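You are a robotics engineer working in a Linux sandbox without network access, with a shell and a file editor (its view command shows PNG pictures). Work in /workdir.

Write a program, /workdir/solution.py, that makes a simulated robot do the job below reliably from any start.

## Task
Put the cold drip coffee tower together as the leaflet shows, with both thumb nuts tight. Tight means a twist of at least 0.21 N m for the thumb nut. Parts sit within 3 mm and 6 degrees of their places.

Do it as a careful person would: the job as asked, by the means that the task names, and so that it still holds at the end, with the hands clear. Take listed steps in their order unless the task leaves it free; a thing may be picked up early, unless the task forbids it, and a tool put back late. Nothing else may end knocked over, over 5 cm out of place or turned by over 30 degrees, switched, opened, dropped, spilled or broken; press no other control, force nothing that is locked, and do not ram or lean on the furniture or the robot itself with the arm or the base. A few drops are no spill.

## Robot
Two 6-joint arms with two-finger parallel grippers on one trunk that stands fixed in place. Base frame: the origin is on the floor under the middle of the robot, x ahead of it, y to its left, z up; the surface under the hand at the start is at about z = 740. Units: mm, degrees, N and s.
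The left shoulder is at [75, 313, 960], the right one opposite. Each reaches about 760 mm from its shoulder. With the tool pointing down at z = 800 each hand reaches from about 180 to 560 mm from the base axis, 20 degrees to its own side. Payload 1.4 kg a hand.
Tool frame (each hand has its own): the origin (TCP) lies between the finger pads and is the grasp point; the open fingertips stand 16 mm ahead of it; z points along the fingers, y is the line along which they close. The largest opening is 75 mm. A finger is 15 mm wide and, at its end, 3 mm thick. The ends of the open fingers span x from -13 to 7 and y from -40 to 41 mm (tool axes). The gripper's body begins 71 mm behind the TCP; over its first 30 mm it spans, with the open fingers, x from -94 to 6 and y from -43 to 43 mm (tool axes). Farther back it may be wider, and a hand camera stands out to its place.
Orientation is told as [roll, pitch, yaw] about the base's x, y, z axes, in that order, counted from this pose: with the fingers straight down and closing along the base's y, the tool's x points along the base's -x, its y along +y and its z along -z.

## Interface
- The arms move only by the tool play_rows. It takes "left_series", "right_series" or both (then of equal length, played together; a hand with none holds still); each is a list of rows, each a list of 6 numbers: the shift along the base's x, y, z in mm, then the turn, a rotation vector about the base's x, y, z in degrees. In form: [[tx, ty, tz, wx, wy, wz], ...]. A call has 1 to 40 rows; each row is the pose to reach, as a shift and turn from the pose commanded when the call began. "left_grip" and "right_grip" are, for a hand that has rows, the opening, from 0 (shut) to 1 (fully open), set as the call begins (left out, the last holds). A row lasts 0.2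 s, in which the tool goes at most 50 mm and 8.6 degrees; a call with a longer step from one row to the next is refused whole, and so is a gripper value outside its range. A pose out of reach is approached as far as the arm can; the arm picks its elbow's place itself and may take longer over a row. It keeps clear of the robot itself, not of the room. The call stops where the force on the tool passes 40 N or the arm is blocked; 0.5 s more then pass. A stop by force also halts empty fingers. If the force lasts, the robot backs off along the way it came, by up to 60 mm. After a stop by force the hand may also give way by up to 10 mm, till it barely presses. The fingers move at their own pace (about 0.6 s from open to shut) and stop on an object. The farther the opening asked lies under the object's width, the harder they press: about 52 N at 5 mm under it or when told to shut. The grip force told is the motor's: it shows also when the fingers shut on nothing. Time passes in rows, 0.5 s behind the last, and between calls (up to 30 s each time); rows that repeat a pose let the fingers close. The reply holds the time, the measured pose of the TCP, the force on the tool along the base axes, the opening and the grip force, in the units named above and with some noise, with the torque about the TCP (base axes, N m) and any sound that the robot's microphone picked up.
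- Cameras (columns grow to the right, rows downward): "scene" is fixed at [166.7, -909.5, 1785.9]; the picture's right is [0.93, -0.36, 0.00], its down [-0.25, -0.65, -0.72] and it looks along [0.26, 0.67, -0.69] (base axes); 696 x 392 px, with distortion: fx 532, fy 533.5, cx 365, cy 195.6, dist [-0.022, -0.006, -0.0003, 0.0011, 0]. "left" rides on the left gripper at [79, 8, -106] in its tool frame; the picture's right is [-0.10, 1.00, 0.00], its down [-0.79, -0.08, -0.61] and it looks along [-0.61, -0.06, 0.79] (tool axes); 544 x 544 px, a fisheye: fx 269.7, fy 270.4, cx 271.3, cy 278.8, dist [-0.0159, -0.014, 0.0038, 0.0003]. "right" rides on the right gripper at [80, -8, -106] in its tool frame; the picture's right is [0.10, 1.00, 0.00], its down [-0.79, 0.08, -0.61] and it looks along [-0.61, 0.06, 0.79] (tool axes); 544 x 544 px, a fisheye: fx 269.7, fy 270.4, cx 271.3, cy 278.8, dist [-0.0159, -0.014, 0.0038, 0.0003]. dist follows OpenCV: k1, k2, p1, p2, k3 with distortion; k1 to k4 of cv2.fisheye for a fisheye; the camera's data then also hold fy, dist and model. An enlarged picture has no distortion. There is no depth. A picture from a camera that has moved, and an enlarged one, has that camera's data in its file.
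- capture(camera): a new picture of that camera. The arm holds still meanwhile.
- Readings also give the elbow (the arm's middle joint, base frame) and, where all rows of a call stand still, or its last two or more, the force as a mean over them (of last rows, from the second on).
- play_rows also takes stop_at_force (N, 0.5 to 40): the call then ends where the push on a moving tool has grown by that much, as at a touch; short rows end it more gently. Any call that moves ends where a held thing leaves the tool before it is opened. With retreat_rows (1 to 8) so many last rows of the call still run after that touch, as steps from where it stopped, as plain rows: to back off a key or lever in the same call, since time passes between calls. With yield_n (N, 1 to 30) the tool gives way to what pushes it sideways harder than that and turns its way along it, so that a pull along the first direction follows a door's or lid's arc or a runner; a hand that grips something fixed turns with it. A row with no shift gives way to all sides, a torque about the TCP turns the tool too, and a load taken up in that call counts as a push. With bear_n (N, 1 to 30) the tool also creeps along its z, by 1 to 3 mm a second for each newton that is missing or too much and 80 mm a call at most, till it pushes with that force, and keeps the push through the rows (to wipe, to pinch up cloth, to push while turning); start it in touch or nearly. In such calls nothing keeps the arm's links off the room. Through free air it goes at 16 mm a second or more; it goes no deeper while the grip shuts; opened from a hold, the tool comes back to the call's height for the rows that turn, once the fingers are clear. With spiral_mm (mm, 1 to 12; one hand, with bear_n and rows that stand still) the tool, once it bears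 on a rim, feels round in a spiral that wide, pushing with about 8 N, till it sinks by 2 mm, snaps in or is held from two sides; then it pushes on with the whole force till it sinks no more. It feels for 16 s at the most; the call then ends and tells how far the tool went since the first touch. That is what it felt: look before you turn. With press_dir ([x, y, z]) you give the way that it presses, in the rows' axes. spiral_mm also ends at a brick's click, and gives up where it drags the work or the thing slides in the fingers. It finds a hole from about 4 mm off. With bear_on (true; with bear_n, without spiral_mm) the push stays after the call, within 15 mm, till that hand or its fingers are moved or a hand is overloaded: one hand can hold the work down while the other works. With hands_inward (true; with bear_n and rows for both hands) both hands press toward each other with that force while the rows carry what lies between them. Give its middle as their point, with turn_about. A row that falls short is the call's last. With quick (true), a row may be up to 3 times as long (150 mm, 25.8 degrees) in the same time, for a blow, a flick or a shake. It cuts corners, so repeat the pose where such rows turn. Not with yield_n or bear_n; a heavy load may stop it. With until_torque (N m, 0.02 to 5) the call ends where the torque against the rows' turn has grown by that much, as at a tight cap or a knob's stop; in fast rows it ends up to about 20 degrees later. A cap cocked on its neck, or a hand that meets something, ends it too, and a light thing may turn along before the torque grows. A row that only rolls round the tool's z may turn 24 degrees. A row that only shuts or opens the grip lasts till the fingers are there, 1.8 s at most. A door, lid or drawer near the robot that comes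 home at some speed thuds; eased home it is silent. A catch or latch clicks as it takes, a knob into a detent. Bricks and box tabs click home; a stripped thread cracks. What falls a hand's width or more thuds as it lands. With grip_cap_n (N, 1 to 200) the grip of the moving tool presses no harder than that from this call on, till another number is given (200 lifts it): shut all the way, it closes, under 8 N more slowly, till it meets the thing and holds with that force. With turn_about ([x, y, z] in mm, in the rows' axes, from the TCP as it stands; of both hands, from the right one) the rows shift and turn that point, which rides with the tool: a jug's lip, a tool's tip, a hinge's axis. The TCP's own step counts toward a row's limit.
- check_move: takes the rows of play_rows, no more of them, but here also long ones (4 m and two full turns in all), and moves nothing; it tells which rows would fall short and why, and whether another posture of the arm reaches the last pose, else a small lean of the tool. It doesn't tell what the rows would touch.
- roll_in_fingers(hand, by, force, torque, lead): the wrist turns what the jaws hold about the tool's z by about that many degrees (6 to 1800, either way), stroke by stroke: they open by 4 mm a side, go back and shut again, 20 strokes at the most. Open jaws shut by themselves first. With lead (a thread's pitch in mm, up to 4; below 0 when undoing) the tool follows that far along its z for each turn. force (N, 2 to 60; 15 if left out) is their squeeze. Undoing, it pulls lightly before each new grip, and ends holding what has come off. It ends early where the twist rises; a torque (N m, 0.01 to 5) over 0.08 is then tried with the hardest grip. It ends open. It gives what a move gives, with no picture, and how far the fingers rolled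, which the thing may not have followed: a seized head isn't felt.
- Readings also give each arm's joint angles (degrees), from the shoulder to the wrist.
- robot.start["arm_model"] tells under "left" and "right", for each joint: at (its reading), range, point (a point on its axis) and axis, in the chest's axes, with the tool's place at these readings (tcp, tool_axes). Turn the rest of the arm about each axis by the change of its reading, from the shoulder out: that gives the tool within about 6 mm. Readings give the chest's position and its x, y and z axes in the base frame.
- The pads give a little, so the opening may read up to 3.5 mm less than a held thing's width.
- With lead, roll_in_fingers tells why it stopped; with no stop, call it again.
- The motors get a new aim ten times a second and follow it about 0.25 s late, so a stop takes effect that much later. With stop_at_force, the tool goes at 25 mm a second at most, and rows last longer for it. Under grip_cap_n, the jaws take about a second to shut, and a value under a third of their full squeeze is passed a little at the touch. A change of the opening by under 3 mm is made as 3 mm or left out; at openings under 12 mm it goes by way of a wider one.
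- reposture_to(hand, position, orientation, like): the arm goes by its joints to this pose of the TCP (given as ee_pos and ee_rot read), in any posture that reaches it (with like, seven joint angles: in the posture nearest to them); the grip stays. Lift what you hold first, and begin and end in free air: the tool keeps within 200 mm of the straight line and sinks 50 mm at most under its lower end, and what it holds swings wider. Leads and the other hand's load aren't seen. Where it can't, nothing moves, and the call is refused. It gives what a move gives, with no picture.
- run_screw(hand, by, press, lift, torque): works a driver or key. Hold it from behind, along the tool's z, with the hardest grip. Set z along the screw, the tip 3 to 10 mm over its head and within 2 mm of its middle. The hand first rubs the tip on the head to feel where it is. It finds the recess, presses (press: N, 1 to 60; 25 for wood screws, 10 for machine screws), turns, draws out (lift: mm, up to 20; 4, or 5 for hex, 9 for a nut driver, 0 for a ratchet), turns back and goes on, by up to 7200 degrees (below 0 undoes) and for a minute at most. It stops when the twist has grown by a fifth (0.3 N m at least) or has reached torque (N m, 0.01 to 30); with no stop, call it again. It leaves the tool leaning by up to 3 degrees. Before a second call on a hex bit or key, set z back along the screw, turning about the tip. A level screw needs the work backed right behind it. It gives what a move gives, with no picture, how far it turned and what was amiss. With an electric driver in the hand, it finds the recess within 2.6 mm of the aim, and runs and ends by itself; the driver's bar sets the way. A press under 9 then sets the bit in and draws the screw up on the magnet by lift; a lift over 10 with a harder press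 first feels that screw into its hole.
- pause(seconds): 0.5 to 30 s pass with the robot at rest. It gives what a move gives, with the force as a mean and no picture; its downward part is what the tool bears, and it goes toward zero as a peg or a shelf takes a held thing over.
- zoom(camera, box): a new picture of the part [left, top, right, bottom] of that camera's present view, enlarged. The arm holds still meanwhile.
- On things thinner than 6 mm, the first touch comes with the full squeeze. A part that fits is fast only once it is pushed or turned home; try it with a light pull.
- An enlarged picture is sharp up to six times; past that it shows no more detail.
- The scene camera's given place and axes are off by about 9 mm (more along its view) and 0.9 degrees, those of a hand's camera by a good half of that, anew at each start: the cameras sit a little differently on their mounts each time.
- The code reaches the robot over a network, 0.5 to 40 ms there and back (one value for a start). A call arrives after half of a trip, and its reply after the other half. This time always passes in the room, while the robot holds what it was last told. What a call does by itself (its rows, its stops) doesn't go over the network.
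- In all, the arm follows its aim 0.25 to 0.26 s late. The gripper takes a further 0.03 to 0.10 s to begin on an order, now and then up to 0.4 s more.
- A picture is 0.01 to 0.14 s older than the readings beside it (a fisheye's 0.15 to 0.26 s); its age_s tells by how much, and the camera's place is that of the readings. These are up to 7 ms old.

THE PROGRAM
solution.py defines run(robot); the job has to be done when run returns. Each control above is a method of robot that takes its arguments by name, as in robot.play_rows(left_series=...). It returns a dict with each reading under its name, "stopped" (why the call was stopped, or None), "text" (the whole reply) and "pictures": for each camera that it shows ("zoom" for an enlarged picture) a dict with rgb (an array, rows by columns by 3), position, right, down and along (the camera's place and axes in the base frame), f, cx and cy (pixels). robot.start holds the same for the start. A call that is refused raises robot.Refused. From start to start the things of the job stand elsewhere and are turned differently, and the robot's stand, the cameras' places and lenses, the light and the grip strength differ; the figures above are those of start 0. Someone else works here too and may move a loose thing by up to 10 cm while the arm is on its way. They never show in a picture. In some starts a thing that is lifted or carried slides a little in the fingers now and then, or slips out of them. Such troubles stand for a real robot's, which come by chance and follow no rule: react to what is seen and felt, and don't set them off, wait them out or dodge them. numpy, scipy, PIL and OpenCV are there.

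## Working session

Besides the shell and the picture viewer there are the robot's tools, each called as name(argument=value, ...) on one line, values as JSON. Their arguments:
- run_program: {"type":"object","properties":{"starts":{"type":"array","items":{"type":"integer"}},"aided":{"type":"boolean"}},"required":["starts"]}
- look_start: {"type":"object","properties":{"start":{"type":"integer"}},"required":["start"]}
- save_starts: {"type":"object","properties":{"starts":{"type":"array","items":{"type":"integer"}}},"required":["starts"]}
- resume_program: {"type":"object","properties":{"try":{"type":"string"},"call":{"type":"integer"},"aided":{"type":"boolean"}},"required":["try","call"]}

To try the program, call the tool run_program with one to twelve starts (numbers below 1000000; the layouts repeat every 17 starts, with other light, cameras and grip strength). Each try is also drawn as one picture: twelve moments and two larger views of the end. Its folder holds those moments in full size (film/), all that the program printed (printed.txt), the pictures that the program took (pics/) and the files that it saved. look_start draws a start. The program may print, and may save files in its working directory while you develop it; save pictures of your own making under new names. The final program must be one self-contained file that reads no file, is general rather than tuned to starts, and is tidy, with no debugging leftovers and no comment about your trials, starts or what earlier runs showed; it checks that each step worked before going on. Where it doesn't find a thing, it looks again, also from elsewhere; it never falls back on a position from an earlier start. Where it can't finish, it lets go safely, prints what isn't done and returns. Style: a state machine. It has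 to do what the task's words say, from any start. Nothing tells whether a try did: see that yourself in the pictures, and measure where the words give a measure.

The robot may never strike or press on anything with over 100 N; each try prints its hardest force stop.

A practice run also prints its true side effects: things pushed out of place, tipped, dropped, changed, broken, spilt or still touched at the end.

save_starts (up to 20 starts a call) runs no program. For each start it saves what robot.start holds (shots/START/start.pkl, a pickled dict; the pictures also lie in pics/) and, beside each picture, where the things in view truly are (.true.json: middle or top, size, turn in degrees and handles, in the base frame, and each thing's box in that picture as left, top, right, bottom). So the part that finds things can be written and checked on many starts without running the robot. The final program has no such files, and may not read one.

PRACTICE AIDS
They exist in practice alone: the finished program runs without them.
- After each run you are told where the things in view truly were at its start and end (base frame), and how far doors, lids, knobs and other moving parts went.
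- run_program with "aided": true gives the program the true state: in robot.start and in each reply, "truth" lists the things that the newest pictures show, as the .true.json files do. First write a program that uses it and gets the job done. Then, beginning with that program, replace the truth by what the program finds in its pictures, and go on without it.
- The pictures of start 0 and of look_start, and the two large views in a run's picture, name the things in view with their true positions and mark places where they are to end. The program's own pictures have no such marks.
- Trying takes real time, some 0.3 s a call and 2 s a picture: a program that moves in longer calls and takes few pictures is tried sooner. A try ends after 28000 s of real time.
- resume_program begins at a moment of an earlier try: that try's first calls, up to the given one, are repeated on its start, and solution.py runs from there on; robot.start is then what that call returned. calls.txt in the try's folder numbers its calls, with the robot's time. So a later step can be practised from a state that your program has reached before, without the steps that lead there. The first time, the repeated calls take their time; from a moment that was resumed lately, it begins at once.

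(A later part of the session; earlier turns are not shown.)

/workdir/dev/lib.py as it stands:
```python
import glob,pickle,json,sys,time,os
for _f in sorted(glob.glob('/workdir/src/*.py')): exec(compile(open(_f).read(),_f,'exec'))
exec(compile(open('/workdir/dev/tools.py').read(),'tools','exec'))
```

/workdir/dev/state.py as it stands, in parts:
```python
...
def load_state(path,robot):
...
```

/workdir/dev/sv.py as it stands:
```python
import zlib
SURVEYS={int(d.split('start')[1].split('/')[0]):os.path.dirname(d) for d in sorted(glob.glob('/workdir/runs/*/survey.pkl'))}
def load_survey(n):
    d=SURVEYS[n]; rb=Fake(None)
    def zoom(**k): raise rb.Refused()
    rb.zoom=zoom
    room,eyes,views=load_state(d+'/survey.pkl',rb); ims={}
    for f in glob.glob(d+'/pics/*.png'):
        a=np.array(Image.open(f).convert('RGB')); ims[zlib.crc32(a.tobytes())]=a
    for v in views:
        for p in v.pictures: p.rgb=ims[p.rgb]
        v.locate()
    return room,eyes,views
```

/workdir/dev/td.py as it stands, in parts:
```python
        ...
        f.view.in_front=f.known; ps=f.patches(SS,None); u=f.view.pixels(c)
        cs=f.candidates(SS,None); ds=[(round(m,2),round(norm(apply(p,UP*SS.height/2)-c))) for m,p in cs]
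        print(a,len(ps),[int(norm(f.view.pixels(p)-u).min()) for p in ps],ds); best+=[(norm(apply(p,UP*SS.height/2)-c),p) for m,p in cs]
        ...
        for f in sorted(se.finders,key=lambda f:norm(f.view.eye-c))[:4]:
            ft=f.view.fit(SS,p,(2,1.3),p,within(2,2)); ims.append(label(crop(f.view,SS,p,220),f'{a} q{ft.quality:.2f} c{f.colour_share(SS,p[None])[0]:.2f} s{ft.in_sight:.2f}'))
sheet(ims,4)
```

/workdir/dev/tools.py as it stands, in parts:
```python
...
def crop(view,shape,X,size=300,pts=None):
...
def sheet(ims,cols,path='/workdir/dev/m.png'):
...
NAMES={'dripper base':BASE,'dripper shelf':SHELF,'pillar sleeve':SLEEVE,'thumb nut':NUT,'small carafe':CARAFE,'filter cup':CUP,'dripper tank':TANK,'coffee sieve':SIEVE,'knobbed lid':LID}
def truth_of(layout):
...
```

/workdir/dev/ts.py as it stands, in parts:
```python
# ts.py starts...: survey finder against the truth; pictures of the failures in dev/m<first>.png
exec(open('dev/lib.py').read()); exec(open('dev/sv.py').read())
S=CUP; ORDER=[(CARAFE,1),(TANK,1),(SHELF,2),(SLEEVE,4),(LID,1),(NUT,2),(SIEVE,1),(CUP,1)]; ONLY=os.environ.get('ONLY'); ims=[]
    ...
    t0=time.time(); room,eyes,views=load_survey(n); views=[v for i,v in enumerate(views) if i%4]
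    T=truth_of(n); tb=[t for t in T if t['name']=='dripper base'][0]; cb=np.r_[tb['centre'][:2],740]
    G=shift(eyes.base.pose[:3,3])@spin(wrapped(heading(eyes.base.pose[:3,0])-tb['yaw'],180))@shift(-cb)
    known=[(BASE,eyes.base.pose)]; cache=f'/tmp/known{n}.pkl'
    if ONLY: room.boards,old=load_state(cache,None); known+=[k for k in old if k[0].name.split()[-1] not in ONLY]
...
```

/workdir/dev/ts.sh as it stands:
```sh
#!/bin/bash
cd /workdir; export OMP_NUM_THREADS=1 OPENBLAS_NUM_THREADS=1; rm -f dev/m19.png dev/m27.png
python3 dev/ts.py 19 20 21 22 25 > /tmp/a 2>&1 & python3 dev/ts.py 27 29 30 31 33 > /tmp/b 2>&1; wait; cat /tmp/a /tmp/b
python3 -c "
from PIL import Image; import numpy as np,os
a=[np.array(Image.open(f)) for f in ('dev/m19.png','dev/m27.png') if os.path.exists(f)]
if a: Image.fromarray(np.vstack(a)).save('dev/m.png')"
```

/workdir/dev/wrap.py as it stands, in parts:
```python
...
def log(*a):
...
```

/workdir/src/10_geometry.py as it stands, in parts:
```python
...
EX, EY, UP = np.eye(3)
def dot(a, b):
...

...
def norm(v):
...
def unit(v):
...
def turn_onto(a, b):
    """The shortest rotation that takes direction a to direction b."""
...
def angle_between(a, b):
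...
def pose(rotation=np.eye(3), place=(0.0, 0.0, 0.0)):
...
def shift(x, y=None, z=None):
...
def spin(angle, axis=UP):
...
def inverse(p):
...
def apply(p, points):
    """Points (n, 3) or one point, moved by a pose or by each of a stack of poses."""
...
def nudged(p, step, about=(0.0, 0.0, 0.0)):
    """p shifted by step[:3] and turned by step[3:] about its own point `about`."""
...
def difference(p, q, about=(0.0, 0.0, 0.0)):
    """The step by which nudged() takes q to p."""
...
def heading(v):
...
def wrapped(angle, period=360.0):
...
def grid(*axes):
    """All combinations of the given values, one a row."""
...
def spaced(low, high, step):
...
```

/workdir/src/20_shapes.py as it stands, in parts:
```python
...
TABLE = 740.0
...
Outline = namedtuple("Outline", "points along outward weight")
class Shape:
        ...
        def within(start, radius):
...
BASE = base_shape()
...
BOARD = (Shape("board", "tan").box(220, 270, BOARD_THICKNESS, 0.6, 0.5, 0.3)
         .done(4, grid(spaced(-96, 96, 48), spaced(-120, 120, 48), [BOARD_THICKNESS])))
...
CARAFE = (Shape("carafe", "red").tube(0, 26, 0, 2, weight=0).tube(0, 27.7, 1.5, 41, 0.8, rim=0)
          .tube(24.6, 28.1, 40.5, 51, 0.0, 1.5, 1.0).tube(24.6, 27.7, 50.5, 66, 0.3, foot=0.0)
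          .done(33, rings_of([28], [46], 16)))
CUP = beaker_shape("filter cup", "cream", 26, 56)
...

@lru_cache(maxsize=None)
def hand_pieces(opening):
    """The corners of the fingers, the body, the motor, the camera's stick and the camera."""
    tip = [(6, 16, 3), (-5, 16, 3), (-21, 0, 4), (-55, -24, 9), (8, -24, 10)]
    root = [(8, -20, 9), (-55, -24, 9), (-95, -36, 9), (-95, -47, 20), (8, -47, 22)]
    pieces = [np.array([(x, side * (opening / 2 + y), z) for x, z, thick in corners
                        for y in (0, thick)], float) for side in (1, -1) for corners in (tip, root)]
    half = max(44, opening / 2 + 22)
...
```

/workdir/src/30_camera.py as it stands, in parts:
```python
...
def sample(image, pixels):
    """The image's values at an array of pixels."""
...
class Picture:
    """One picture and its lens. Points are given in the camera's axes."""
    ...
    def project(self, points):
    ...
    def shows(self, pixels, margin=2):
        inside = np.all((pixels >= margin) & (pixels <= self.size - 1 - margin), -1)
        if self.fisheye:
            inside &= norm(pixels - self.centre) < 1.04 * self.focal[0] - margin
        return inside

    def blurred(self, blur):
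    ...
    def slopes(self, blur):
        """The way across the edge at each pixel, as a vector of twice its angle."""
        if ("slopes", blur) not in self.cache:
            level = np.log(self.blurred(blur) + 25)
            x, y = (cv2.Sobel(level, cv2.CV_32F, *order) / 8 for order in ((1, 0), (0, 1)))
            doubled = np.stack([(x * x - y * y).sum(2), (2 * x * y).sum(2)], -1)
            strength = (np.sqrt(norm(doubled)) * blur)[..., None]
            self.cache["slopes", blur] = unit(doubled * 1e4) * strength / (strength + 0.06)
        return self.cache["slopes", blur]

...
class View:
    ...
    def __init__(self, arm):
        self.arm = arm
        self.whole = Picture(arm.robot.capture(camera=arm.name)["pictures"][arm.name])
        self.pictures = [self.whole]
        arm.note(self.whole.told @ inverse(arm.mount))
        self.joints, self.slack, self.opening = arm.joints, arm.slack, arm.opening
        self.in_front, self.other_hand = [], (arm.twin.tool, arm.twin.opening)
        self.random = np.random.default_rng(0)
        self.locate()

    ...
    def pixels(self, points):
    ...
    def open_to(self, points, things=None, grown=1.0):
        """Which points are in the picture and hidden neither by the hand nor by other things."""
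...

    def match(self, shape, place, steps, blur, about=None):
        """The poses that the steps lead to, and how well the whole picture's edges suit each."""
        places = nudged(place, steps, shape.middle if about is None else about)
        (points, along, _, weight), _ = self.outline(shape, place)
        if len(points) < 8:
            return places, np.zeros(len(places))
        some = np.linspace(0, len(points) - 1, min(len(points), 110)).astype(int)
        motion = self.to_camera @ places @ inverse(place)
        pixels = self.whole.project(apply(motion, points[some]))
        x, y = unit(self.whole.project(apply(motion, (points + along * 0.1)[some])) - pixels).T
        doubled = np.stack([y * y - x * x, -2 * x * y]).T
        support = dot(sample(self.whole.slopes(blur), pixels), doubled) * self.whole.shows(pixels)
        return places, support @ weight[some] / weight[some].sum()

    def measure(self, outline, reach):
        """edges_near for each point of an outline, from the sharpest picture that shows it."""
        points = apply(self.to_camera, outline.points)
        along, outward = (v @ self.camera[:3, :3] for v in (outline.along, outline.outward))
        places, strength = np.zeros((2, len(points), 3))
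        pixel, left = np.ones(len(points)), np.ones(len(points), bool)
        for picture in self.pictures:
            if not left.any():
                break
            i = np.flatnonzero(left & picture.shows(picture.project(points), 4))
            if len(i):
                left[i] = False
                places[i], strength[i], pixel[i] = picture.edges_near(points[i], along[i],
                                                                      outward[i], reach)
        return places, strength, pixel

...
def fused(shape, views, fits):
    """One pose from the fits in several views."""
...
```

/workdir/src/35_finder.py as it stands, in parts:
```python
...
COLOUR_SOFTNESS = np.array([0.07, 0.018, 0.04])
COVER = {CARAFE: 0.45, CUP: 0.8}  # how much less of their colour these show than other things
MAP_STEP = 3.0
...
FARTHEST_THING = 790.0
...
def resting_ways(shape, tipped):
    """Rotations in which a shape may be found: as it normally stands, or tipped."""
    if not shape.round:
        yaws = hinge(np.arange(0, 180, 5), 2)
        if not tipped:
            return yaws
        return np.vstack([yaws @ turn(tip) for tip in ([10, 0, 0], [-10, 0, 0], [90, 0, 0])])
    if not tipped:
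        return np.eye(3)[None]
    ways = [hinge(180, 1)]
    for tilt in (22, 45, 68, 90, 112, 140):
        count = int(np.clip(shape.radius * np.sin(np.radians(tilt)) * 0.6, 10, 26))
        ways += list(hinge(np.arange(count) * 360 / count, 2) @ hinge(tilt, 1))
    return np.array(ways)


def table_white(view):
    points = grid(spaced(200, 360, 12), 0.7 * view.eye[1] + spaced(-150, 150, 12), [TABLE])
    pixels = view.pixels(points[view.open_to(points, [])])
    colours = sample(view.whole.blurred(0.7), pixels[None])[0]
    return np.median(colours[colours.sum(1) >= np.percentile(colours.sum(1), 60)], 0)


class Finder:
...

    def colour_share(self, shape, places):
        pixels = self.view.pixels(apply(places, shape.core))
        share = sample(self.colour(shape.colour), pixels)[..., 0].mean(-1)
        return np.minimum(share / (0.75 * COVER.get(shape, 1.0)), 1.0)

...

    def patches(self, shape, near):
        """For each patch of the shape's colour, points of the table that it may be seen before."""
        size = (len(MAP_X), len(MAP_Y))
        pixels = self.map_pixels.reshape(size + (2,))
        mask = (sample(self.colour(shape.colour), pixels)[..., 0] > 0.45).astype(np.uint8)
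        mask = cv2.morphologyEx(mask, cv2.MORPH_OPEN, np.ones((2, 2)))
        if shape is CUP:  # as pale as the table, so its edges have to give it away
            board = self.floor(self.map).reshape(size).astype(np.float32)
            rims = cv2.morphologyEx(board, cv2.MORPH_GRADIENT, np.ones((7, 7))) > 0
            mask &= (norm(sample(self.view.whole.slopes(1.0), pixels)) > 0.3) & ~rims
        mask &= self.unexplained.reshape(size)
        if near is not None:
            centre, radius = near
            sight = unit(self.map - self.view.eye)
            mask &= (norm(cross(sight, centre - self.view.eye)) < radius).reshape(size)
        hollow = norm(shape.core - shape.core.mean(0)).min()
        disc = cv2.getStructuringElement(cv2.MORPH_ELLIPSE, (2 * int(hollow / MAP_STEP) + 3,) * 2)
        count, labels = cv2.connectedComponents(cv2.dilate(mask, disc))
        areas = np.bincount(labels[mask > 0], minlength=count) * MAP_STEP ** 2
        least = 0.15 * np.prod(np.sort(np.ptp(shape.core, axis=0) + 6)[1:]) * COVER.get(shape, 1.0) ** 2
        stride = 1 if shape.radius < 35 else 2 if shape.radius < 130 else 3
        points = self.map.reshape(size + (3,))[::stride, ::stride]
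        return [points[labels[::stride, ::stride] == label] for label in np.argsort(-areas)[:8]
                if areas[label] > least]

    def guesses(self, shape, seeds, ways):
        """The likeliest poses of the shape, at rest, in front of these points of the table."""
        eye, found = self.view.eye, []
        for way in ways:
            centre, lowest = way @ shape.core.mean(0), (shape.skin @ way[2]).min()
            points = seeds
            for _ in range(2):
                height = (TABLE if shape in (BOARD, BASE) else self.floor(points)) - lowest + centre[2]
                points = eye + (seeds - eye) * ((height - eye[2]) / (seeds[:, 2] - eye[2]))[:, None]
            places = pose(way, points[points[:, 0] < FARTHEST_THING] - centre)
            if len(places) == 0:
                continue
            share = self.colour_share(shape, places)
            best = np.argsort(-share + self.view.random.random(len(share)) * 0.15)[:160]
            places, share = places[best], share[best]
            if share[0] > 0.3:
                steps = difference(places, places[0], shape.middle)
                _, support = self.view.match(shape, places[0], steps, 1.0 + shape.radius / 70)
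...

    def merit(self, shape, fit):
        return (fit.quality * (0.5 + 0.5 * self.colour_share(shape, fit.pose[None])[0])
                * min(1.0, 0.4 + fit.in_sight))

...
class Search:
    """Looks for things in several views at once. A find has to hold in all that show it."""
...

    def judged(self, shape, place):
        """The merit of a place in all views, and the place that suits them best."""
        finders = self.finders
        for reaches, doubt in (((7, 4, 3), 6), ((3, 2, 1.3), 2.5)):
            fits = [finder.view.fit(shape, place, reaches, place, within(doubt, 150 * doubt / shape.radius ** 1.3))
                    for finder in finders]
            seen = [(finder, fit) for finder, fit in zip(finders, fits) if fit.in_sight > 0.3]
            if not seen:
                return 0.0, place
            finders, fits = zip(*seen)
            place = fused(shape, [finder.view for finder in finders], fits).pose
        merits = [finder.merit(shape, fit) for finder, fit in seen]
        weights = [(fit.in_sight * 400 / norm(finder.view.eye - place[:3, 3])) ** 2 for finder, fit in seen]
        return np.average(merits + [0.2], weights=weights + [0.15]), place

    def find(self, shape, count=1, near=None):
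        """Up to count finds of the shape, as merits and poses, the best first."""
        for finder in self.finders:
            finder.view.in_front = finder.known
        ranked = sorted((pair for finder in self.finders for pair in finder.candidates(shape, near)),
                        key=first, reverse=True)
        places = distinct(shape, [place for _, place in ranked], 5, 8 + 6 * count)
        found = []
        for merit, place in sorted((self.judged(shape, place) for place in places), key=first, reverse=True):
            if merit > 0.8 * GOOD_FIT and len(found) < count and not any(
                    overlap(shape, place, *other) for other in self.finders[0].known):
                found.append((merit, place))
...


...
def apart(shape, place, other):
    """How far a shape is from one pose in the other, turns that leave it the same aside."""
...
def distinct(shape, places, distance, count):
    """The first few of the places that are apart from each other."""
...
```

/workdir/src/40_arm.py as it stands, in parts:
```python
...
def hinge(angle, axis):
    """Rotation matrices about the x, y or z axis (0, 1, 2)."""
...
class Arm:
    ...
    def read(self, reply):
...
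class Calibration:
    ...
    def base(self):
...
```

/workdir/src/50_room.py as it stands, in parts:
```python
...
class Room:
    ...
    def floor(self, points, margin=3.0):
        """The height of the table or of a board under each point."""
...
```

View /workdir/dev/m.png

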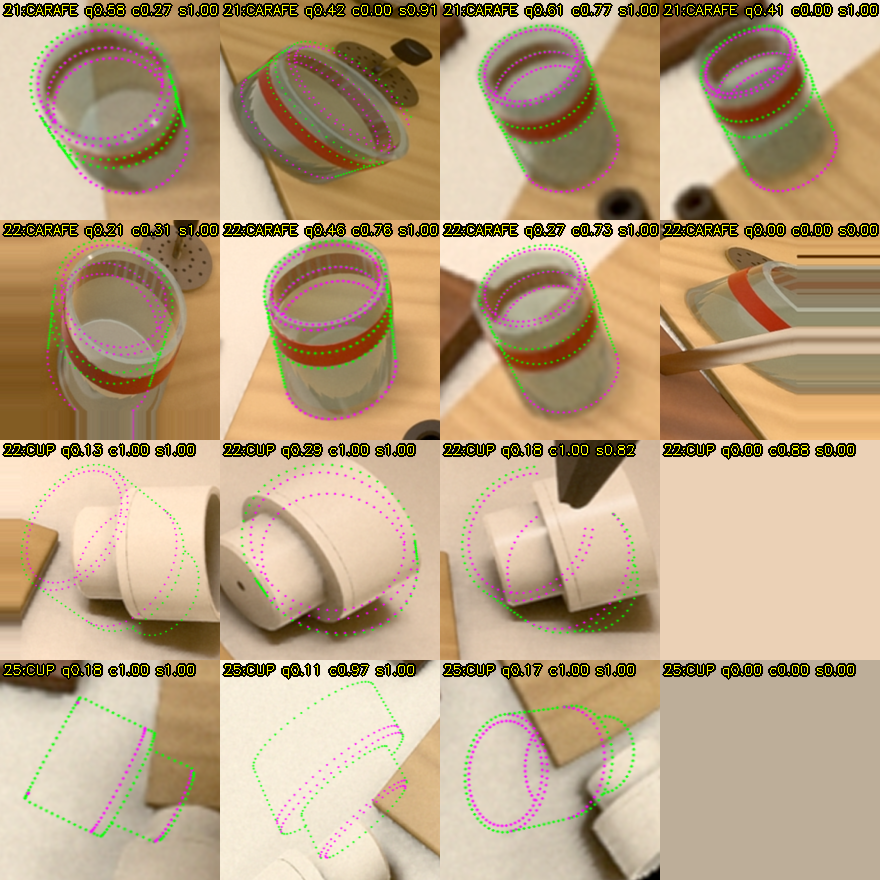

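```bash
cd /workdir && python3 - <<'E'
s=open('src/35_finder.py').read()
old=s[s.index('        if shape is CUP:  # as pale'):s.index('        if near is not None:')]
new='''        mask &= self.unexplained.reshape(size)
        if shape is CUP:
            mask = self.busy(mask, pixels)
'''
s=s.replace(old,new)
s=s.replace('''    def patches(self, shape, near):''','''    def busy(self, mask, pixels):
        """Where edges run in all directions. They give away what is as pale as the table."""
        slopes = sample(self.view.whole.slopes(1.0), pixels)
        slopes *= (mask & (norm(slopes) > 0.3))[..., None]
        total, aligned = (cv2.GaussianBlur(a, (0, 0), 20 / MAP_STEP) for a in (norm(slopes), slopes))
        mixed = total - norm(aligned)
        return (mixed > np.maximum(0.8 * cv2.dilate(mixed, np.ones((25, 25))), 0.025)).astype(np.uint8)

    def patches(self, shape, near):''')
old=s[s.index('    def judged(self'):s.index('    def find(self')]
new='''    def judged(self, shape, place):
        """The merit of a place in all views, and the place that suits them best."""
        seen, lean = [], 900 / shape.radius ** 1.3
        for finder in self.finders:
            view = finder.view
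            if view.open_to(apply(place, shape.skin[::7])).mean() > 0.3:
                across = turn_onto(UP, unit(place[:3, 3] - view.eye)).T
                steps = grid(*[spaced(-8, 8, 2)] * 2, [0]) @ across
                places, support = view.match(shape, place, np.hstack([steps, 0 * steps]), 1.0)
                start = places[(support - norm(steps) / 250).argmax()]
                seen.append((finder, view.fit(shape, start, (4, 3), place, within(6, lean))))
        if not seen:
            return 0.0, place
        finders, fits = zip(*seen)
        views, merits, weights = [finder.view for finder in finders], [0.2], [0.15]
        place, last = fused(shape, views, fits).pose, []
        for finder, fit in seen:
            sight = apply(place, shape.middle) - finder.view.eye
            aside = difference(fit.pose, place, shape.middle)[:3]
            start = shift(aside - unit(sight) * dot(aside, unit(sight))) @ place
            last.append(finder.view.fit(shape, start, (3, 2, 1.3), start, within(2.5, lean / 3)))
            merits.append(finder.merit(shape, last[-1]) - (norm(start[:3, 3] - place[:3, 3]) / 25) ** 2)
            weights.append((last[-1].in_sight * 400 / norm(sight)) ** 2)
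        return np.average(merits, weights=weights), fused(shape, views, last).pose

'''
s=s.replace(old,new)
s=s.replace("COVER = {CARAFE: 0.45, CUP: 0.8}","COVER = {CARAFE: 0.45, CUP: 0.7}")
open('src/35_finder.py','w').write(s)
E
time timeout 570 bash -c "ONLY=carafe,cup dev/ts.sh"
```

```text
19 b2 |cara 49 |cup MISS 27s
20 b2 |cara 56 |cup 63 26s
21 b2 |cara 48 |cup 57 26s
22 b2 |cara 50 |cup MISS 23s
25 b2 |cara 53 |cup 59 27s
27 b2 |cara 49 |cup 62 27s
29 b2 |cara 48 |cup 49 26s
30 b2 |cara 46 |cup 49 25s
31 b2 |cara 52 |cup 58 26s
33 b2 |cara 43 |cup MISS 26s
real	2m9.834s
user	4m15.465s
sys	0m1.812s
```

```bash
cd /workdir && sed -i 's/ds=\[(round(m,2),/ds=[(int(m*100),/' dev/td.py && python3 dev/td.py 19:CUP 22:CUP 33:CUP
```

```text
19:CUP 8 [172, 79, 220, 41, 2, 80, 346, 183] [(36, 486), (38, 298), (43, 521), (46, 460), (50, 509), (32, 122), (33, 161), (34, 147), (34, 51), (34, 39), (37, 42), (30, 259), (30, 272), (31, 272), (32, 405), (33, 413), (33, 419)]
19:CUP 8 [8, 70, 11, 139, 295, 91, 101, 84] [(34, 89), (34, 160), (35, 159), (31, 240), (49, 302), (34, 500), (41, 372), (46, 359), (48, 341), (30, 451), (31, 476)]
19:CUP 8 [7, 39, 122, 3, 90, 67, 242, 166] [(30, 283), (52, 458), (37, 59), (43, 67), (47, 309), (57, 299), (36, 681), (40, 679)]
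19:CUP 8 [156, 145, 205, 186, 148, 0, 169, 98] [(36, 317), (38, 316), (39, 308), (30, 426), (31, 427), (55, 420), (34, 400), (35, 408), (31, 9), (31, 22), (32, 27), (33, 233)]
19:CUP 8 [156, 1, 200, 128, 189, 143, 189, 209] [(30, 706), (38, 701), (40, 707), (33, 9), (36, 22), (37, 727), (45, 739), (48, 739), (32, 497), (37, 595), (41, 603), (42, 596)]
19:CUP 8 [139, 136, 70, 1, 115, 173, 104, 222] [(32, 300), (33, 329), (42, 328), (38, 5), (40, 15), (43, 16), (33, 407), (35, 416), (37, 418), (37, 348), (39, 335), (39, 335), (43, 718), (45, 725), (46, 713)]
judged 0.23420258109458236 1.4109396571722481 7.6763285011003655 70
22:CUP 8 [89, 61, 171, 301, 174, 31, 61, 394] [(33, 398), (33, 405), (46, 389), (35, 186), (30, 537), (33, 546), (36, 674), (37, 673), (30, 276), (35, 263), (37, 273), (37, 755)]
22:CUP 8 [23, 0, 92, 18, 38, 39, 144, 6] [(34, 353), (34, 398), (35, 334), (51, 19), (67, 10), (69, 11), (35, 93), (39, 89), (40, 99), (30, 159), (44, 153), (35, 169), (36, 192), (34, 647), (43, 653), (53, 78), (54, 89), (56, 67)]
22:CUP 8 [22, 0, 225, 339, 45, 73, 120, 113] [(33, 379), (30, 16), (35, 182), (35, 180), (31, 505), (31, 481), (31, 501), (31, 539)]
22:CUP 8 [255, 123, 202, 0, 69, 89, 148, 183] [(33, 519), (33, 529), (37, 524), (36, 406), (30, 47), (30, 15), (32, 30), (36, 302), (37, 299), (39, 288), (35, 331)]
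22:CUP 8 [209, 84, 280, 265, 1, 153, 61, 301] [(33, 918), (44, 1028), (32, 679), (30, 387), (37, 384), (32, 787), (33, 744), (61, 792)]
22:CUP 8 [204, 0, 226, 160, 186, 306, 297, 59] [(37, 498), (30, 396), (36, 397), (40, 418), (34, 342), (37, 375), (32, 832), (44, 832), (39, 125)]
judged 0.1306308153051085 13.80372054510319 70.82298541150458 70
33:CUP 8 [119, 96, 217, 0, 223, 412, 362, 149] [(30, 399), (30, 389), (35, 397), (30, 506), (32, 523), (46, 517)]
33:CUP 8 [124, 29, 125, 24, 64, 57, 1, 63] [(31, 465), (48, 519), (36, 135), (37, 117), (37, 134), (36, 252), (36, 252), (40, 256), (47, 10), (47, 10), (51, 16), (33, 389), (42, 379), (51, 368)]
33:CUP 8 [30, 157, 151, 291, 22, 12, 91, 2] [(34, 522), (37, 528), (49, 528), (39, 709), (42, 700), (43, 707), (39, 153), (43, 142), (44, 142), (37, 395), (30, 8)]
33:CUP 8 [241, 73, 202, 151, 1, 152, 156, 151] [(35, 176), (30, 397), (30, 427), (34, 406), (30, 17), (33, 316), (36, 316), (40, 307), (32, 310), (37, 322), (41, 318), (38, 271), (39, 262), (41, 307)]
33:CUP 8 [149, 109, 0, 133, 120, 151, 89, 205] [(32, 44), (32, 46), (32, 539), (34, 569), (30, 254), (32, 253), (34, 318), (34, 319), (38, 310), (53, 295), (35, 778), (44, 750), (48, 750)]
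33:CUP 8 [106, 218, 174, 135, 0, 179, 164, 160] [(37, 414), (39, 413), (46, 397), (31, 712), (31, 713), (32, 720), (36, 19), (37, 19), (37, 32), (33, 541), (34, 540), (34, 541)]
judged 0.19160805425001398 9.731114509994507 96.5094791209678 70
```

```bash
cd /workdir && cat > /tmp/v.py <<'E'
exec(open('dev/lib.py').read()); exec(open('dev/sv.py').read()); S=CUP; ims=[]
for n in (19,22,33):
    SS=CUP
    room,eyes,views=load_survey(n); views=[v for i,v in enumerate(views) if i%4]
    T=truth_of(n); tb=[t for t in T if t['name']=='dripper base'][0]; cb=np.r_[tb['centre'][:2],740]
    G=shift(eyes.base.pose[:3,3])@spin(wrapped(heading(eyes.base.pose[:3,0])-tb['yaw'],180))@shift(-cb)
    room.boards,old=load_state(f'/tmp/known{n}.pkl',None); known=[(BASE,eyes.base.pose)]+[k for k in old if k[0] is not SS]
    t=[t for t in T if NAMES.get(t['name']) is SS][0]; c=apply(G,t['centre']); se=Search(views,room.floor,known)
    for f in se.finders: f.view.in_front=f.known
    r=sorted((se.judged(SS,shift(c)@spin(a)@spin(70,EY)@shift(0,0,-28)) for a in range(0,360,20)),key=first)[::-1]
    m,p=se.judged(SS,r[0][1]); print(n,[round(float(x[0]),2) for x in r[:5]],m,angle_between(p[:3,2],UP),heading(p[:3,2]),apply(p,UP*28)-c,(apply(p,SS.skin))[:,2].min())
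    for f in se.finders:
        v=f.view; steps=grid(*[spaced(-8,8,2)]*2,[0],[0],[0],[0]); pl,su=v.match(SS,p,steps,1.6); ft=v.fit(SS,pl[su.argmax()],(3,2,1.3),p,within(4,2))
        ps=f.patches(SS,None); u=v.pixels(apply(ft.pose,SS.core.mean(0))); k=np.argmin([norm(v.pixels(q)-u).min() for q in ps])
        g=f.guesses(SS,ps[k],resting_ways(SS,True))
        print('  true sup %.2f q %.2f col %.2f seed off %.0f n %d'%(su.max(),ft.quality,f.colour_share(SS,ft.pose[None])[0],norm(v.pixels(ps[k])-u).min(),len(ps[k])),[(int(100*v.match(SS,x,np.zeros((1,6)),1.6)[1][0]),int(apart(SS,x,ft.pose))) for x in g])
E
python3 /tmp/v.py
```

```text
19 [0.5, 0.34, 0.24, 0.23, 0.22] 0.5055093852307696 66.32462432770112 1.5624375568276596 [-2.32  1.13  0.56] 739.2113818950585
  true sup 0.36 q 0.67 col 0.81 seed off 3 n 128 [(31, 70), (31, 77), (28, 53), (29, 79), (30, 68), (30, 61)]
  true sup 0.55 q 0.56 col 0.00 seed off 8 n 688 [(16, 164), (15, 174), (14, 153), (26, 144), (16, 184), (11, 176)]
  true sup 0.34 q 0.77 col 0.42 seed off 5 n 154 [(36, 90), (33, 94), (31, 98), (13, 52), (25, 47), (33, 93)]
  true sup 0.35 q 0.35 col 1.00 seed off 1 n 136 [(42, 71), (40, 33), (41, 69), (40, 57), (40, 46), (37, 11)]
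  true sup 0.25 q 0.56 col 1.00 seed off 0 n 268 [(38, 39), (36, 80), (24, 50), (35, 59), (34, 46), (31, 47)]
  true sup 0.40 q 0.56 col 1.00 seed off 1 n 150 [(42, 70), (41, 49), (37, 9), (43, 85), (33, 61), (39, 71)]
22 [0.54, 0.48, 0.37, 0.23, 0.2] 0.542627726638704 70.15690863076624 -83.06320918444692 [ 3.85 -4.99 -3.75] 735.8084295381597
  true sup 0.00 q 0.00 col 1.00 seed off 36 n 120 [(28, 247), (35, 200), (33, 174), (28, 191), (37, 199), (33, 217)]
  true sup 0.39 q 0.67 col 1.00 seed off 1 n 269 [(49, 68), (49, 74), (49, 66), (45, 86), (44, 76), (44, 67)]
  true sup 0.29 q 0.67 col 1.00 seed off 0 n 477 [(49, 78), (39, 44), (45, 64), (32, 83), (30, 75), (30, 75)]
  true sup 0.31 q 0.56 col 1.00 seed off 1 n 141 [(35, 47), (30, 62), (30, 55), (30, 49), (31, 52), (30, 53)]
  true sup 0.43 q 0.60 col 1.00 seed off 1 n 202 [(35, 48), (33, 61), (33, 67), (33, 46), (35, 42), (31, 50)]
  true sup 0.10 q 0.61 col 1.00 seed off 2 n 247 [(34, 47), (32, 100), (28, 89), (28, 72), (29, 65), (31, 54)]
33 [0.53, 0.42, 0.25, 0.24, 0.22] 0.5075573549860183 69.94212873341621 7.567775147328836 [-1.48  2.95  3.85] 744.4700165069114
  true sup 0.28 q 0.62 col 1.00 seed off 1 n 287 [(19, 71), (29, 46), (20, 62), (28, 42), (29, 47), (30, 22)]
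  true sup 0.06 q 0.52 col 1.00 seed off 1 n 122 [(39, 47), (31, 63), (35, 84), (34, 95), (36, 89), (36, 103)]
  true sup 0.33 q 0.73 col 0.99 seed off 2 n 127 [(50, 51), (41, 43), (48, 49), (39, 47), (46, 62), (44, 55)]
  true sup 0.33 q 0.48 col 0.90 seed off 1 n 136 [(35, 75), (33, 75), (32, 68), (31, 73), (32, 51), (33, 65)]
  true sup 0.30 q 0.57 col 1.00 seed off 0 n 163 [(37, 82), (33, 51), (35, 58), (31, 57), (34, 55), (31, 39)]
  true sup 0.34 q 0.57 col 1.00 seed off 1 n 154 [(39, 96), (41, 14), (40, 80), (38, 104), (39, 81), (38, 52)]
```

```bash
cd /workdir && cat > /tmp/v.py <<'E'
exec(open('dev/lib.py').read()); exec(open('dev/sv.py').read()); S=CUP; ims=[]
def mk(thr,bl):
    def slopes(self, blur):
        if ("slopes", blur,thr,bl) not in self.cache:
            level = np.log(self.blurred(bl) + 25)
            x, y = (cv2.Sobel(level, cv2.CV_32F, *order) / 8 for order in ((1, 0), (0, 1)))
            doubled = np.stack([(x * x - y * y).sum(2), (2 * x * y).sum(2)], -1)
            strength = (np.sqrt(norm(doubled)) * bl)[..., None]
            self.cache["slopes", blur,thr,bl] = unit(doubled * 1e8) * strength / (strength + thr)
        return self.cache["slopes", blur,thr,bl]
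    return slopes
orig=Picture.slopes; res={}
for n,yaw in ((19,1),(22,-83),(33,7)):
    SS=CUP; Picture.slopes=orig
    room,eyes,views=load_survey(n); views=[v for i,v in enumerate(views) if i%4]
    T=truth_of(n); tb=[t for t in T if t['name']=='dripper base'][0]; cb=np.r_[tb['centre'][:2],740]
    G=shift(eyes.base.pose[:3,3])@spin(wrapped(heading(eyes.base.pose[:3,0])-tb['yaw'],180))@shift(-cb)
    room.boards,old=load_state(f'/tmp/known{n}.pkl',None); known=[(BASE,eyes.base.pose)]+[k for k in old if k[0] is not SS]
    t=[t for t in T if NAMES.get(t['name']) is SS][0]; c=apply(G,t['centre']); se=Search(views,room.floor,known)
    for f in se.finders: f.view.in_front=f.known
    m,p=se.judged(SS,shift(c)@spin(yaw)@spin(70,EY)@shift(0,0,-28))
    for f in se.finders:
        Picture.slopes=orig
        v=f.view; ft=v.fit(SS,p,(6,4,3,2,1.3),p,within(4,2))
        if ft.in_sight<.6: continue
        ps=f.patches(SS,None); u=v.pixels(apply(ft.pose,SS.core.mean(0))); k=np.argmin([norm(v.pixels(q)-u).min() for q in ps])
        for thr,bl in ((.06,1.6),(.015,1.6),(.005,1.6),(.06,1.),(.015,1.),(.005,1.),(.015,.7)):
            Picture.slopes=mk(thr,bl); g=f.guesses(SS,ps[k],resting_ways(SS,True))
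            res.setdefault((thr,bl),[]).append('%d/%d:%d'%(100*v.match(SS,ft.pose,np.zeros((1,6)),1.6)[1][0],100*v.match(SS,g[0],np.zeros((1,6)),1.6)[1][0],min(apart(SS,x,ft.pose) for x in g)))
for k,r in res.items(): print(k,*r)
E
python3 /tmp/v.py
```

```text
(0.06, 1.6) 33/31:53 35/42:16 25/38:39 36/42:9 36/49:66 26/49:44 24/35:47 42/35:42 15/34:47 -1/39:47 14/35:50 23/37:38 28/39:14
(0.015, 1.6) 42/39:53 45/57:52 29/31:39 45/54:48 42/59:61 31/48:34 32/45:43 52/54:46 20/37:69 -1/51:47 20/46:54 30/49:50 37/51:14
(0.005, 1.6) 44/44:60 49/62:52 31/45:35 47/58:48 44/62:66 33/45:34 34/47:43 56/50:48 22/41:59 0/55:47 23/51:54 33/54:21 41/47:14
(0.06, 1.0) 44/26:53 37/36:16 31/9:56 40/42:9 48/54:5 40/40:32 30/33:10 42/29:42 21/29:43 5/33:47 20/27:50 29/38:21 34/38:14
(0.015, 1.0) 56/42:51 49/54:40 38/39:17 52/53:9 58/64:71 48/48:30 41/44:10 53/41:46 29/39:46 8/38:47 27/35:49 39/51:55 46/49:14
(0.005, 1.0) 59/33:71 54/62:55 40/39:26 55/53:4 61/69:62 51/23:58 45/49:10 58/45:46 32/23:55 8/51:47 29/53:55 43/59:55 50/57:14
(0.015, 0.7) 59/21:53 50/51:16 40/22:15 53/46:4 61/66:7 53/45:59 43/40:10 53/37:42 30/36:53 12/43:50 30/45:51 41/50:55 47/37:14
```

```bash
cd /workdir && cp src/35_finder.py /tmp/35_old.py && python3 - <<'E'
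s=open('src/35_finder.py').read()
old=s[s.index('    def guesses(self'):s.index('    def merit(self')]
new='''    def resting(self, shape, ways, seeds):
        """The poses in which the shape, turned in these ways, rests in front of the seeds."""
        eye, centre = self.view.eye, ways @ shape.core.mean(0)
        over = centre[:, 2] - (ways[:, 2] @ shape.skin.T).min(1)
        points = seeds + 0 * centre
        for _ in range(2):
            height = over + (TABLE if shape in (BOARD, BASE) else self.floor(points))
            points = eye + (seeds - eye) * ((height - eye[2]) / (TABLE + 4 - eye[2]))[:, None]
        return pose(ways, points - centre)

    def rough_guesses(self, shape, seeds, ways, blur):
        """Slides the shape's picture over a few seeds. Gives merits, and their ways and seeds."""
        view, found = self.view, []
        middle = seeds[norm(seeds - seeds.mean(0)).argmin()]
        offsets = (view.pixels(seeds) - view.pixels(middle))[:, None]
        for way, place in zip(ways, self.resting(shape, ways, middle)):
            share = self.colour_share(shape, view.pixels(apply(place, shape.core)) + offsets)
            best = np.flatnonzero(share > max(0.35, 0.7 * share.max()))
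            if len(best) and place[0, 3] < FARTHEST_THING + shape.radius:
                outline = shape.outline(apply(inverse(place), view.eye))
                merit = (view.support(outline, view.to_camera @ place, blur, offsets[best])
                         * (0.3 + 0.7 * share[best]))
                found += [(merit[i], way, seeds[best[i]]) for i in np.argsort(-merit)[:3]]
        return found

    def guesses(self, shape, seeds, ways):
        """The likeliest poses of the shape, at rest, in front of these points of the table."""
        blur = 1.0 if shape.round else 1.0 + shape.radius / 70
        parts = np.ceil((np.ptp(seeds, axis=0) + 1) / 75)
        cells = (seeds - seeds.min(0)) * parts // (np.ptp(seeds, axis=0) + 1) @ [1, 100, 0]
        rough = [guess for cell in np.unique(cells)
                 for guess in self.rough_guesses(shape, seeds[cells == cell], ways, blur)]
        if not rough:
            return []
        _, ways, seeds = map(np.array, zip(*sorted(rough, key=first)[:-90:-1]))
        steps = grid(*[np.array([-1, 0, 1]) * (1.5 + shape.radius / 40)] * 2, [0], [0], [0],
                     np.array([-1, 0, 1]) * (6 if shape.round else 2))
        found = []
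        for place in distinct(shape, self.resting(shape, ways, seeds), 5, 16):
            places, support = self.view.match(shape, place, steps, blur)
            merit = support * (0.3 + 0.7 * self.colour_share(
                shape, self.view.pixels(apply(places, shape.core))))
            found.append((merit.max(), places[merit.argmax()]))
        return distinct(shape, [place for _, place in sorted(found, key=first)[::-1]], 7, 5)

'''
s=s.replace(old,new)
s=s.replace('''    def colour_share(self, shape, places):
        pixels = self.view.pixels(apply(places, shape.core))
''','''    def colour_share(self, shape, pixels):
''')
s=s.replace('''        return (fit.quality * (0.5 + 0.5 * self.colour_share(shape, fit.pose[None])[0])
                * min(1.0, 0.4 + fit.in_sight))''','''        share = self.colour_share(shape, self.view.pixels(apply(fit.pose[None], shape.core)))[0]
        return fit.quality * (0.5 + 0.5 * share) * min(1.0, 0.4 + fit.in_sight)''')
s=s.replace("stride = 1 if shape.radius < 35 else 2 if shape.radius < 130 else 3","stride = 1 if shape.round else 2 if shape.radius < 130 else 3")
s=s.replace("count = int(np.clip(shape.radius * np.sin(np.radians(tilt)) * 0.6, 10, 26))","count = int(np.clip(shape.radius * np.sin(np.radians(tilt)) * 0.7, 10, 28))")
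s=s.replace("np.maximum(0.8 * cv2.dilate(mixed, np.ones((25, 25))), 0.025)","np.maximum(0.7 * cv2.dilate(mixed, np.ones((25, 25))), 0.03)").replace("(norm(slopes) > 0.3))[..., None]","(norm(slopes) > 0.45))[..., None]")
open('src/35_finder.py','w').write(s)
s=open('src/30_camera.py').read()
old=s[s.index('    def match(self'):s.index('    def measure(self')]
new='''    def support(self, outline, motions, blur, offsets=0.0):
        """How well the whole picture's edges suit an outline, after each motion or offset."""
        some = np.linspace(0, len(outline.points) - 1, min(len(outline.points), 110)).astype(int)
        points, along, _, weight = (column[some] for column in outline)
        pixels = self.whole.project(apply(motions, points))
        x, y = unit(self.whole.project(apply(motions, points + along * 0.1)) - pixels).T
        doubled, pixels = np.stack([y * y - x * x, -2 * x * y]).T, pixels + offsets
        support = dot(sample(self.whole.slopes(blur), pixels), doubled) * self.whole.shows(pixels)
        return support @ weight / weight.sum()

    def match(self, shape, place, steps, blur, about=None):
        """The poses that the steps lead to, and the support of each."""
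        places = nudged(place, steps, shape.middle if about is None else about)
        outline, _ = self.outline(shape, place)
        if len(outline.points) < 8:
            return places, np.zeros(len(places))
        return places, self.support(outline, self.to_camera @ places @ inverse(place), blur)

'''
s=s.replace(old,new).replace("        self.random = np.random.default_rng(0)\n","")
s=s.replace("unit(doubled * 1e4) * strength / (strength + 0.06)","unit(doubled * 1e8) * strength / (strength + 0.025)")
open('src/30_camera.py','w').write(s)
E
sed -i 's/f.colour_share(SS,p\[None\])\[0\]/f.colour_share(SS,f.view.pixels(apply(p[None],SS.core)))[0]/' dev/td.py
time timeout 570 bash -c "ONLY=carafe,cup dev/ts.sh"
```

```text
19 b2 |cara 46 |cup 50 57s
20 b2 |cara 56 |cup 66 62s
21 b2 |cara 48 |cup 57 65s
22 b2 |cara 50 |cup 54 62s
25 b2 |cara 43 |cup 59 75s
27 b2 |cara 50 |cup 62 58s
29 b2 |cara 48 |cup 49 62s
30 b2 |cara 47 |cup 44(!11mm,1/0) 63s
31 b2 |cara 53 |cup 58 72s
33 b2 |cara 43 |cup MISS 64s
real	5m21.837s
user	10m32.428s
sys	0m1.612s
```

```bash
cd /workdir && python3 - <<'E'
s=open('src/35_finder.py').read()
s=s.replace('''                outline = shape.outline(apply(inverse(place), view.eye))
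''','''                eye = (view.eye - place[:3, 3]) @ way
                if shape.round:
                    place, eye = place @ pose(hinge(heading(eye), 2)), [norm(eye[:2]), 0, eye[2]]
                outline = rough_outline(shape, *np.round(np.divide(eye, 50)) * 50)
''')
s=s.replace('''def table_white(view):''','''@lru_cache(maxsize=None)
def rough_outline(shape, *eye):
    outline = shape.outline(np.array(eye) + 0.1)
    return Outline(*(column[::len(column) // 80 + 1] for column in outline))


def table_white(view):''')
open('src/35_finder.py','w').write(s)
E
export OMP_NUM_THREADS=1 OPENBLAS_NUM_THREADS=1; (python3 dev/td.py 33:CUP > /tmp/a &) ; ONLY=carafe,cup python3 -m cProfile -s tottime dev/ts.py 33 | head -24 | cut -c1-130; cut -c1-250 /tmp/a
```

```text
33 b2 |cara 43 |cup MISS 48s
         13839775 function calls (13823959 primitive calls) in 49.281 seconds

   Ordered by: internal time

   ncalls  tottime  percall  cumtime  percall filename:lineno(function)
   256659    7.253    0.000    7.253    0.000 {method 'reduce' of 'numpy.ufunc' objects}
   461526    5.949    0.000    5.949    0.000 {built-in method numpy._core._multiarray_umath.c_einsum}
    58675    4.734    0.000   14.285    0.000 30_camera.py:40(shows)
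    30713    4.657    0.000   26.530    0.001 30_camera.py:144(support)
    79823    3.029    0.000    3.029    0.000 {remap}
      550    2.409    0.004   32.289    0.059 35_finder.py:121(rough_guesses)
   134591    2.381    0.000    2.381    0.000 30_camera.py:28(project)
   267738    1.238    0.000    1.534    0.000 10_geometry.py:68(apply)
    78481    1.014    0.000    1.029    0.000 10_geometry.py:12(cross)
   261170    0.852    0.000    4.363    0.000 10_geometry.py:17(norm)
     8482    0.835    0.000    2.074    0.000 20_shapes.py:232(hand_hides)
      534    0.835    0.002    0.835    0.002 {method 'decode' of 'ImagingDecoder' objects}
     5650    0.701    0.000    0.701    0.000 {method 'reduceat' of 'numpy.ufunc' objects}
      784    0.677    0.001    8.953    0.011 30_camera.py:178(fit)
   461526    0.663    0.000    7.005    0.000 10_geometry.py:8(dot)
    10619    0.620    0.000    2.179    0.000 20_shapes.py:103(hides)
     5016    0.596    0.000    2.666    0.001 20_shapes.py:132(outline)
     4995    0.521    0.000    2.454    0.000 30_camera.py:61(edges_near)
33:CUP 8 [212, 64, 116, 0, 32, 371, 396, 357] [(30, 521), (37, 530), (47, 503), (30, 220), (35, 224), (30, 398), (30, 402), (38, 387), (40, 183), (43, 198), (43, 832), (33, 711), (40, 704), (42, 719)]
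33:CUP 8 [57, 120, 27, 22, 20, 291, 5, 60] [(38, 257), (39, 261), (41, 291), (31, 154), (35, 109), (37, 134), (39, 120), (38, 167), (41, 189), (49, 153), (37, 777), (39, 23), (40, 11), (42, 15), (34, 399), (45, 375), (59, 378)]
33:CUP 8 [12, 17, 147, 320, 0, 287, 89, 48] [(39, 108), (40, 174), (47, 169), (45, 159), (46, 187), (46, 100), (33, 513), (45, 528), (46, 528), (35, 866), (45, 833), (40, 697), (42, 689), (43, 701), (31, 148), (33, 145), (42, 194)]
33:CUP 8 [232, 152, 200, 67, 132, 0, 137, 149] [(30, 546), (32, 597), (30, 255), (39, 329), (40, 333), (31, 405), (37, 400), (48, 415), (37, 194), (52, 195), (53, 195), (37, 272), (42, 325), (46, 297), (32, 17), (41, 315), (37, 263), (41, 307)]
33:CUP 8 [87, 192, 0, 116, 148, 163, 39, 206] [(36, 416), (36, 573), (40, 423), (36, 751), (38, 778), (40, 783), (30, 19), (31, 38), (32, 44), (30, 273), (35, 253), (33, 341), (36, 317), (35, 162), (35, 144), (30, 538), (31, 560), (35, 564)]
33:CUP 8 [106, 216, 127, 0, 178, 133, 158, 106] [(40, 622), (41, 392), (44, 509), (35, 723), (40, 713), (30, 390), (33, 416), (36, 20), (37, 32), (37, 19), (36, 598), (41, 609), (40, 304), (36, 324), (40, 322)]
judged 0.1704290237020843 4.317094366796981 8.840354475807327 70
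```

```bash
cd /workdir && python3 - <<'E'
s=open('src/30_camera.py').read()
old=s[s.index('        doubled, pixels = np.stack'):s.index('    def match(self')]
new='''        doubled = np.stack([y * y - x * x, -2 * x * y]).T * weight[:, None] / weight.sum()
        return np.einsum("...ij,...ij", sample(self.whole.slopes(blur), pixels + offsets), doubled)

'''
s=s.replace(old,new)
s=s.replace('''            self.cache["slopes", blur] = unit(doubled * 1e8) * strength / (strength + 0.025)
''','''            strength[~self.shows(np.indices(self.size).T)] = 0
            self.cache["slopes", blur] = unit(doubled * 1e8) * strength / (strength + 0.025)
''')
s=s.replace('''        inside = np.all((pixels >= margin) & (pixels <= self.size - 1 - margin), -1)
''','''        inside = (pixels >= margin) & (pixels <= self.size - 1 - margin)
        inside = inside[..., 0] & inside[..., 1]
''')
open('src/30_camera.py','w').write(s)
E
cat > /tmp/v.py <<'E'
exec(open('dev/lib.py').read()); exec(open('dev/sv.py').read()); S=CUP; ims=[]
for n,yaw in ((33,7),):
    SS=CUP
    room,eyes,views=load_survey(n); views=[v for i,v in enumerate(views) if i%4]
    T=truth_of(n); tb=[t for t in T if t['name']=='dripper base'][0]; cb=np.r_[tb['centre'][:2],740]
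    G=shift(eyes.base.pose[:3,3])@spin(wrapped(heading(eyes.base.pose[:3,0])-tb['yaw'],180))@shift(-cb)
    room.boards,old=load_state(f'/tmp/known{n}.pkl',None); known=[(BASE,eyes.base.pose)]+[k for k in old if k[0] is not SS]
    t=[t for t in T if NAMES.get(t['name']) is SS][0]; c=apply(G,t['centre']); se=Search(views,room.floor,known)
    for f in se.finders: f.view.in_front=f.known
    m,p=se.judged(SS,shift(c)@spin(yaw)@spin(70,EY)@shift(0,0,-28)); print(m,angle_between(p[:3,2],UP),heading(p[:3,2]))
    for f in se.finders:
        v=f.view; steps=grid(*[spaced(-10,10,2)]*2,[0],[0],[0],[0]); pl,su=v.match(SS,p,steps,1.0); ft=v.fit(SS,pl[su.argmax()],(3,2,1.3),p,within(5,2))
        ps=f.patches(SS,None); u=v.pixels(apply(ft.pose,SS.core.mean(0))); k=np.argmin([norm(v.pixels(q)-u).min() for q in ps])
        g=f.guesses(SS,ps[k],resting_ways(SS,True))
        print('  true sup %.2f q %.2f m %.2f seed off %.0f n %d'%(su.max(),ft.quality,f.merit(SS,ft),norm(v.pixels(ps[k])-u).min(),len(ps[k])),[(int(100*v.match(SS,x,np.zeros((1,6)),1.)[1][0]),int(apart(SS,x,ft.pose))) for x in g])
        ims+=[crop(v,SS,ft.pose,190)]; v2=copy(v); v2.pictures=[v.whole]; ims+=[crop(v2,SS,g[0],190)]
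sheet(ims,6)
E
python3 /tmp/v.py
```

```text
0.5392716541640289 69.26050594794746 7.231100601450658
  true sup 0.43 q 0.61 m 0.56 seed off 0 n 1434 [(32, 44), (26, 45), (29, 83), (30, 48), (32, 44)]
  true sup 0.10 q 0.61 m 0.61 seed off 2 n 666 [(39, 64), (40, 49), (40, 59), (40, 49), (38, 89)]
  true sup 0.48 q 0.73 m 0.52 seed off 1 n 1261 [(52, 55), (47, 40), (48, 87), (41, 30), (30, 55)]
  true sup 0.42 q 0.55 m 0.52 seed off 0 n 813 [(43, 76), (42, 52), (42, 76), (39, 62), (39, 47)]
  true sup 0.43 q 0.62 m 0.62 seed off 0 n 930 [(47, 82), (41, 59), (46, 80), (46, 58), (41, 57)]
  true sup 0.49 q 0.56 m 0.56 seed off 0 n 902 [(50, 13), (46, 81), (47, 82), (46, 104), (45, 78)]
```

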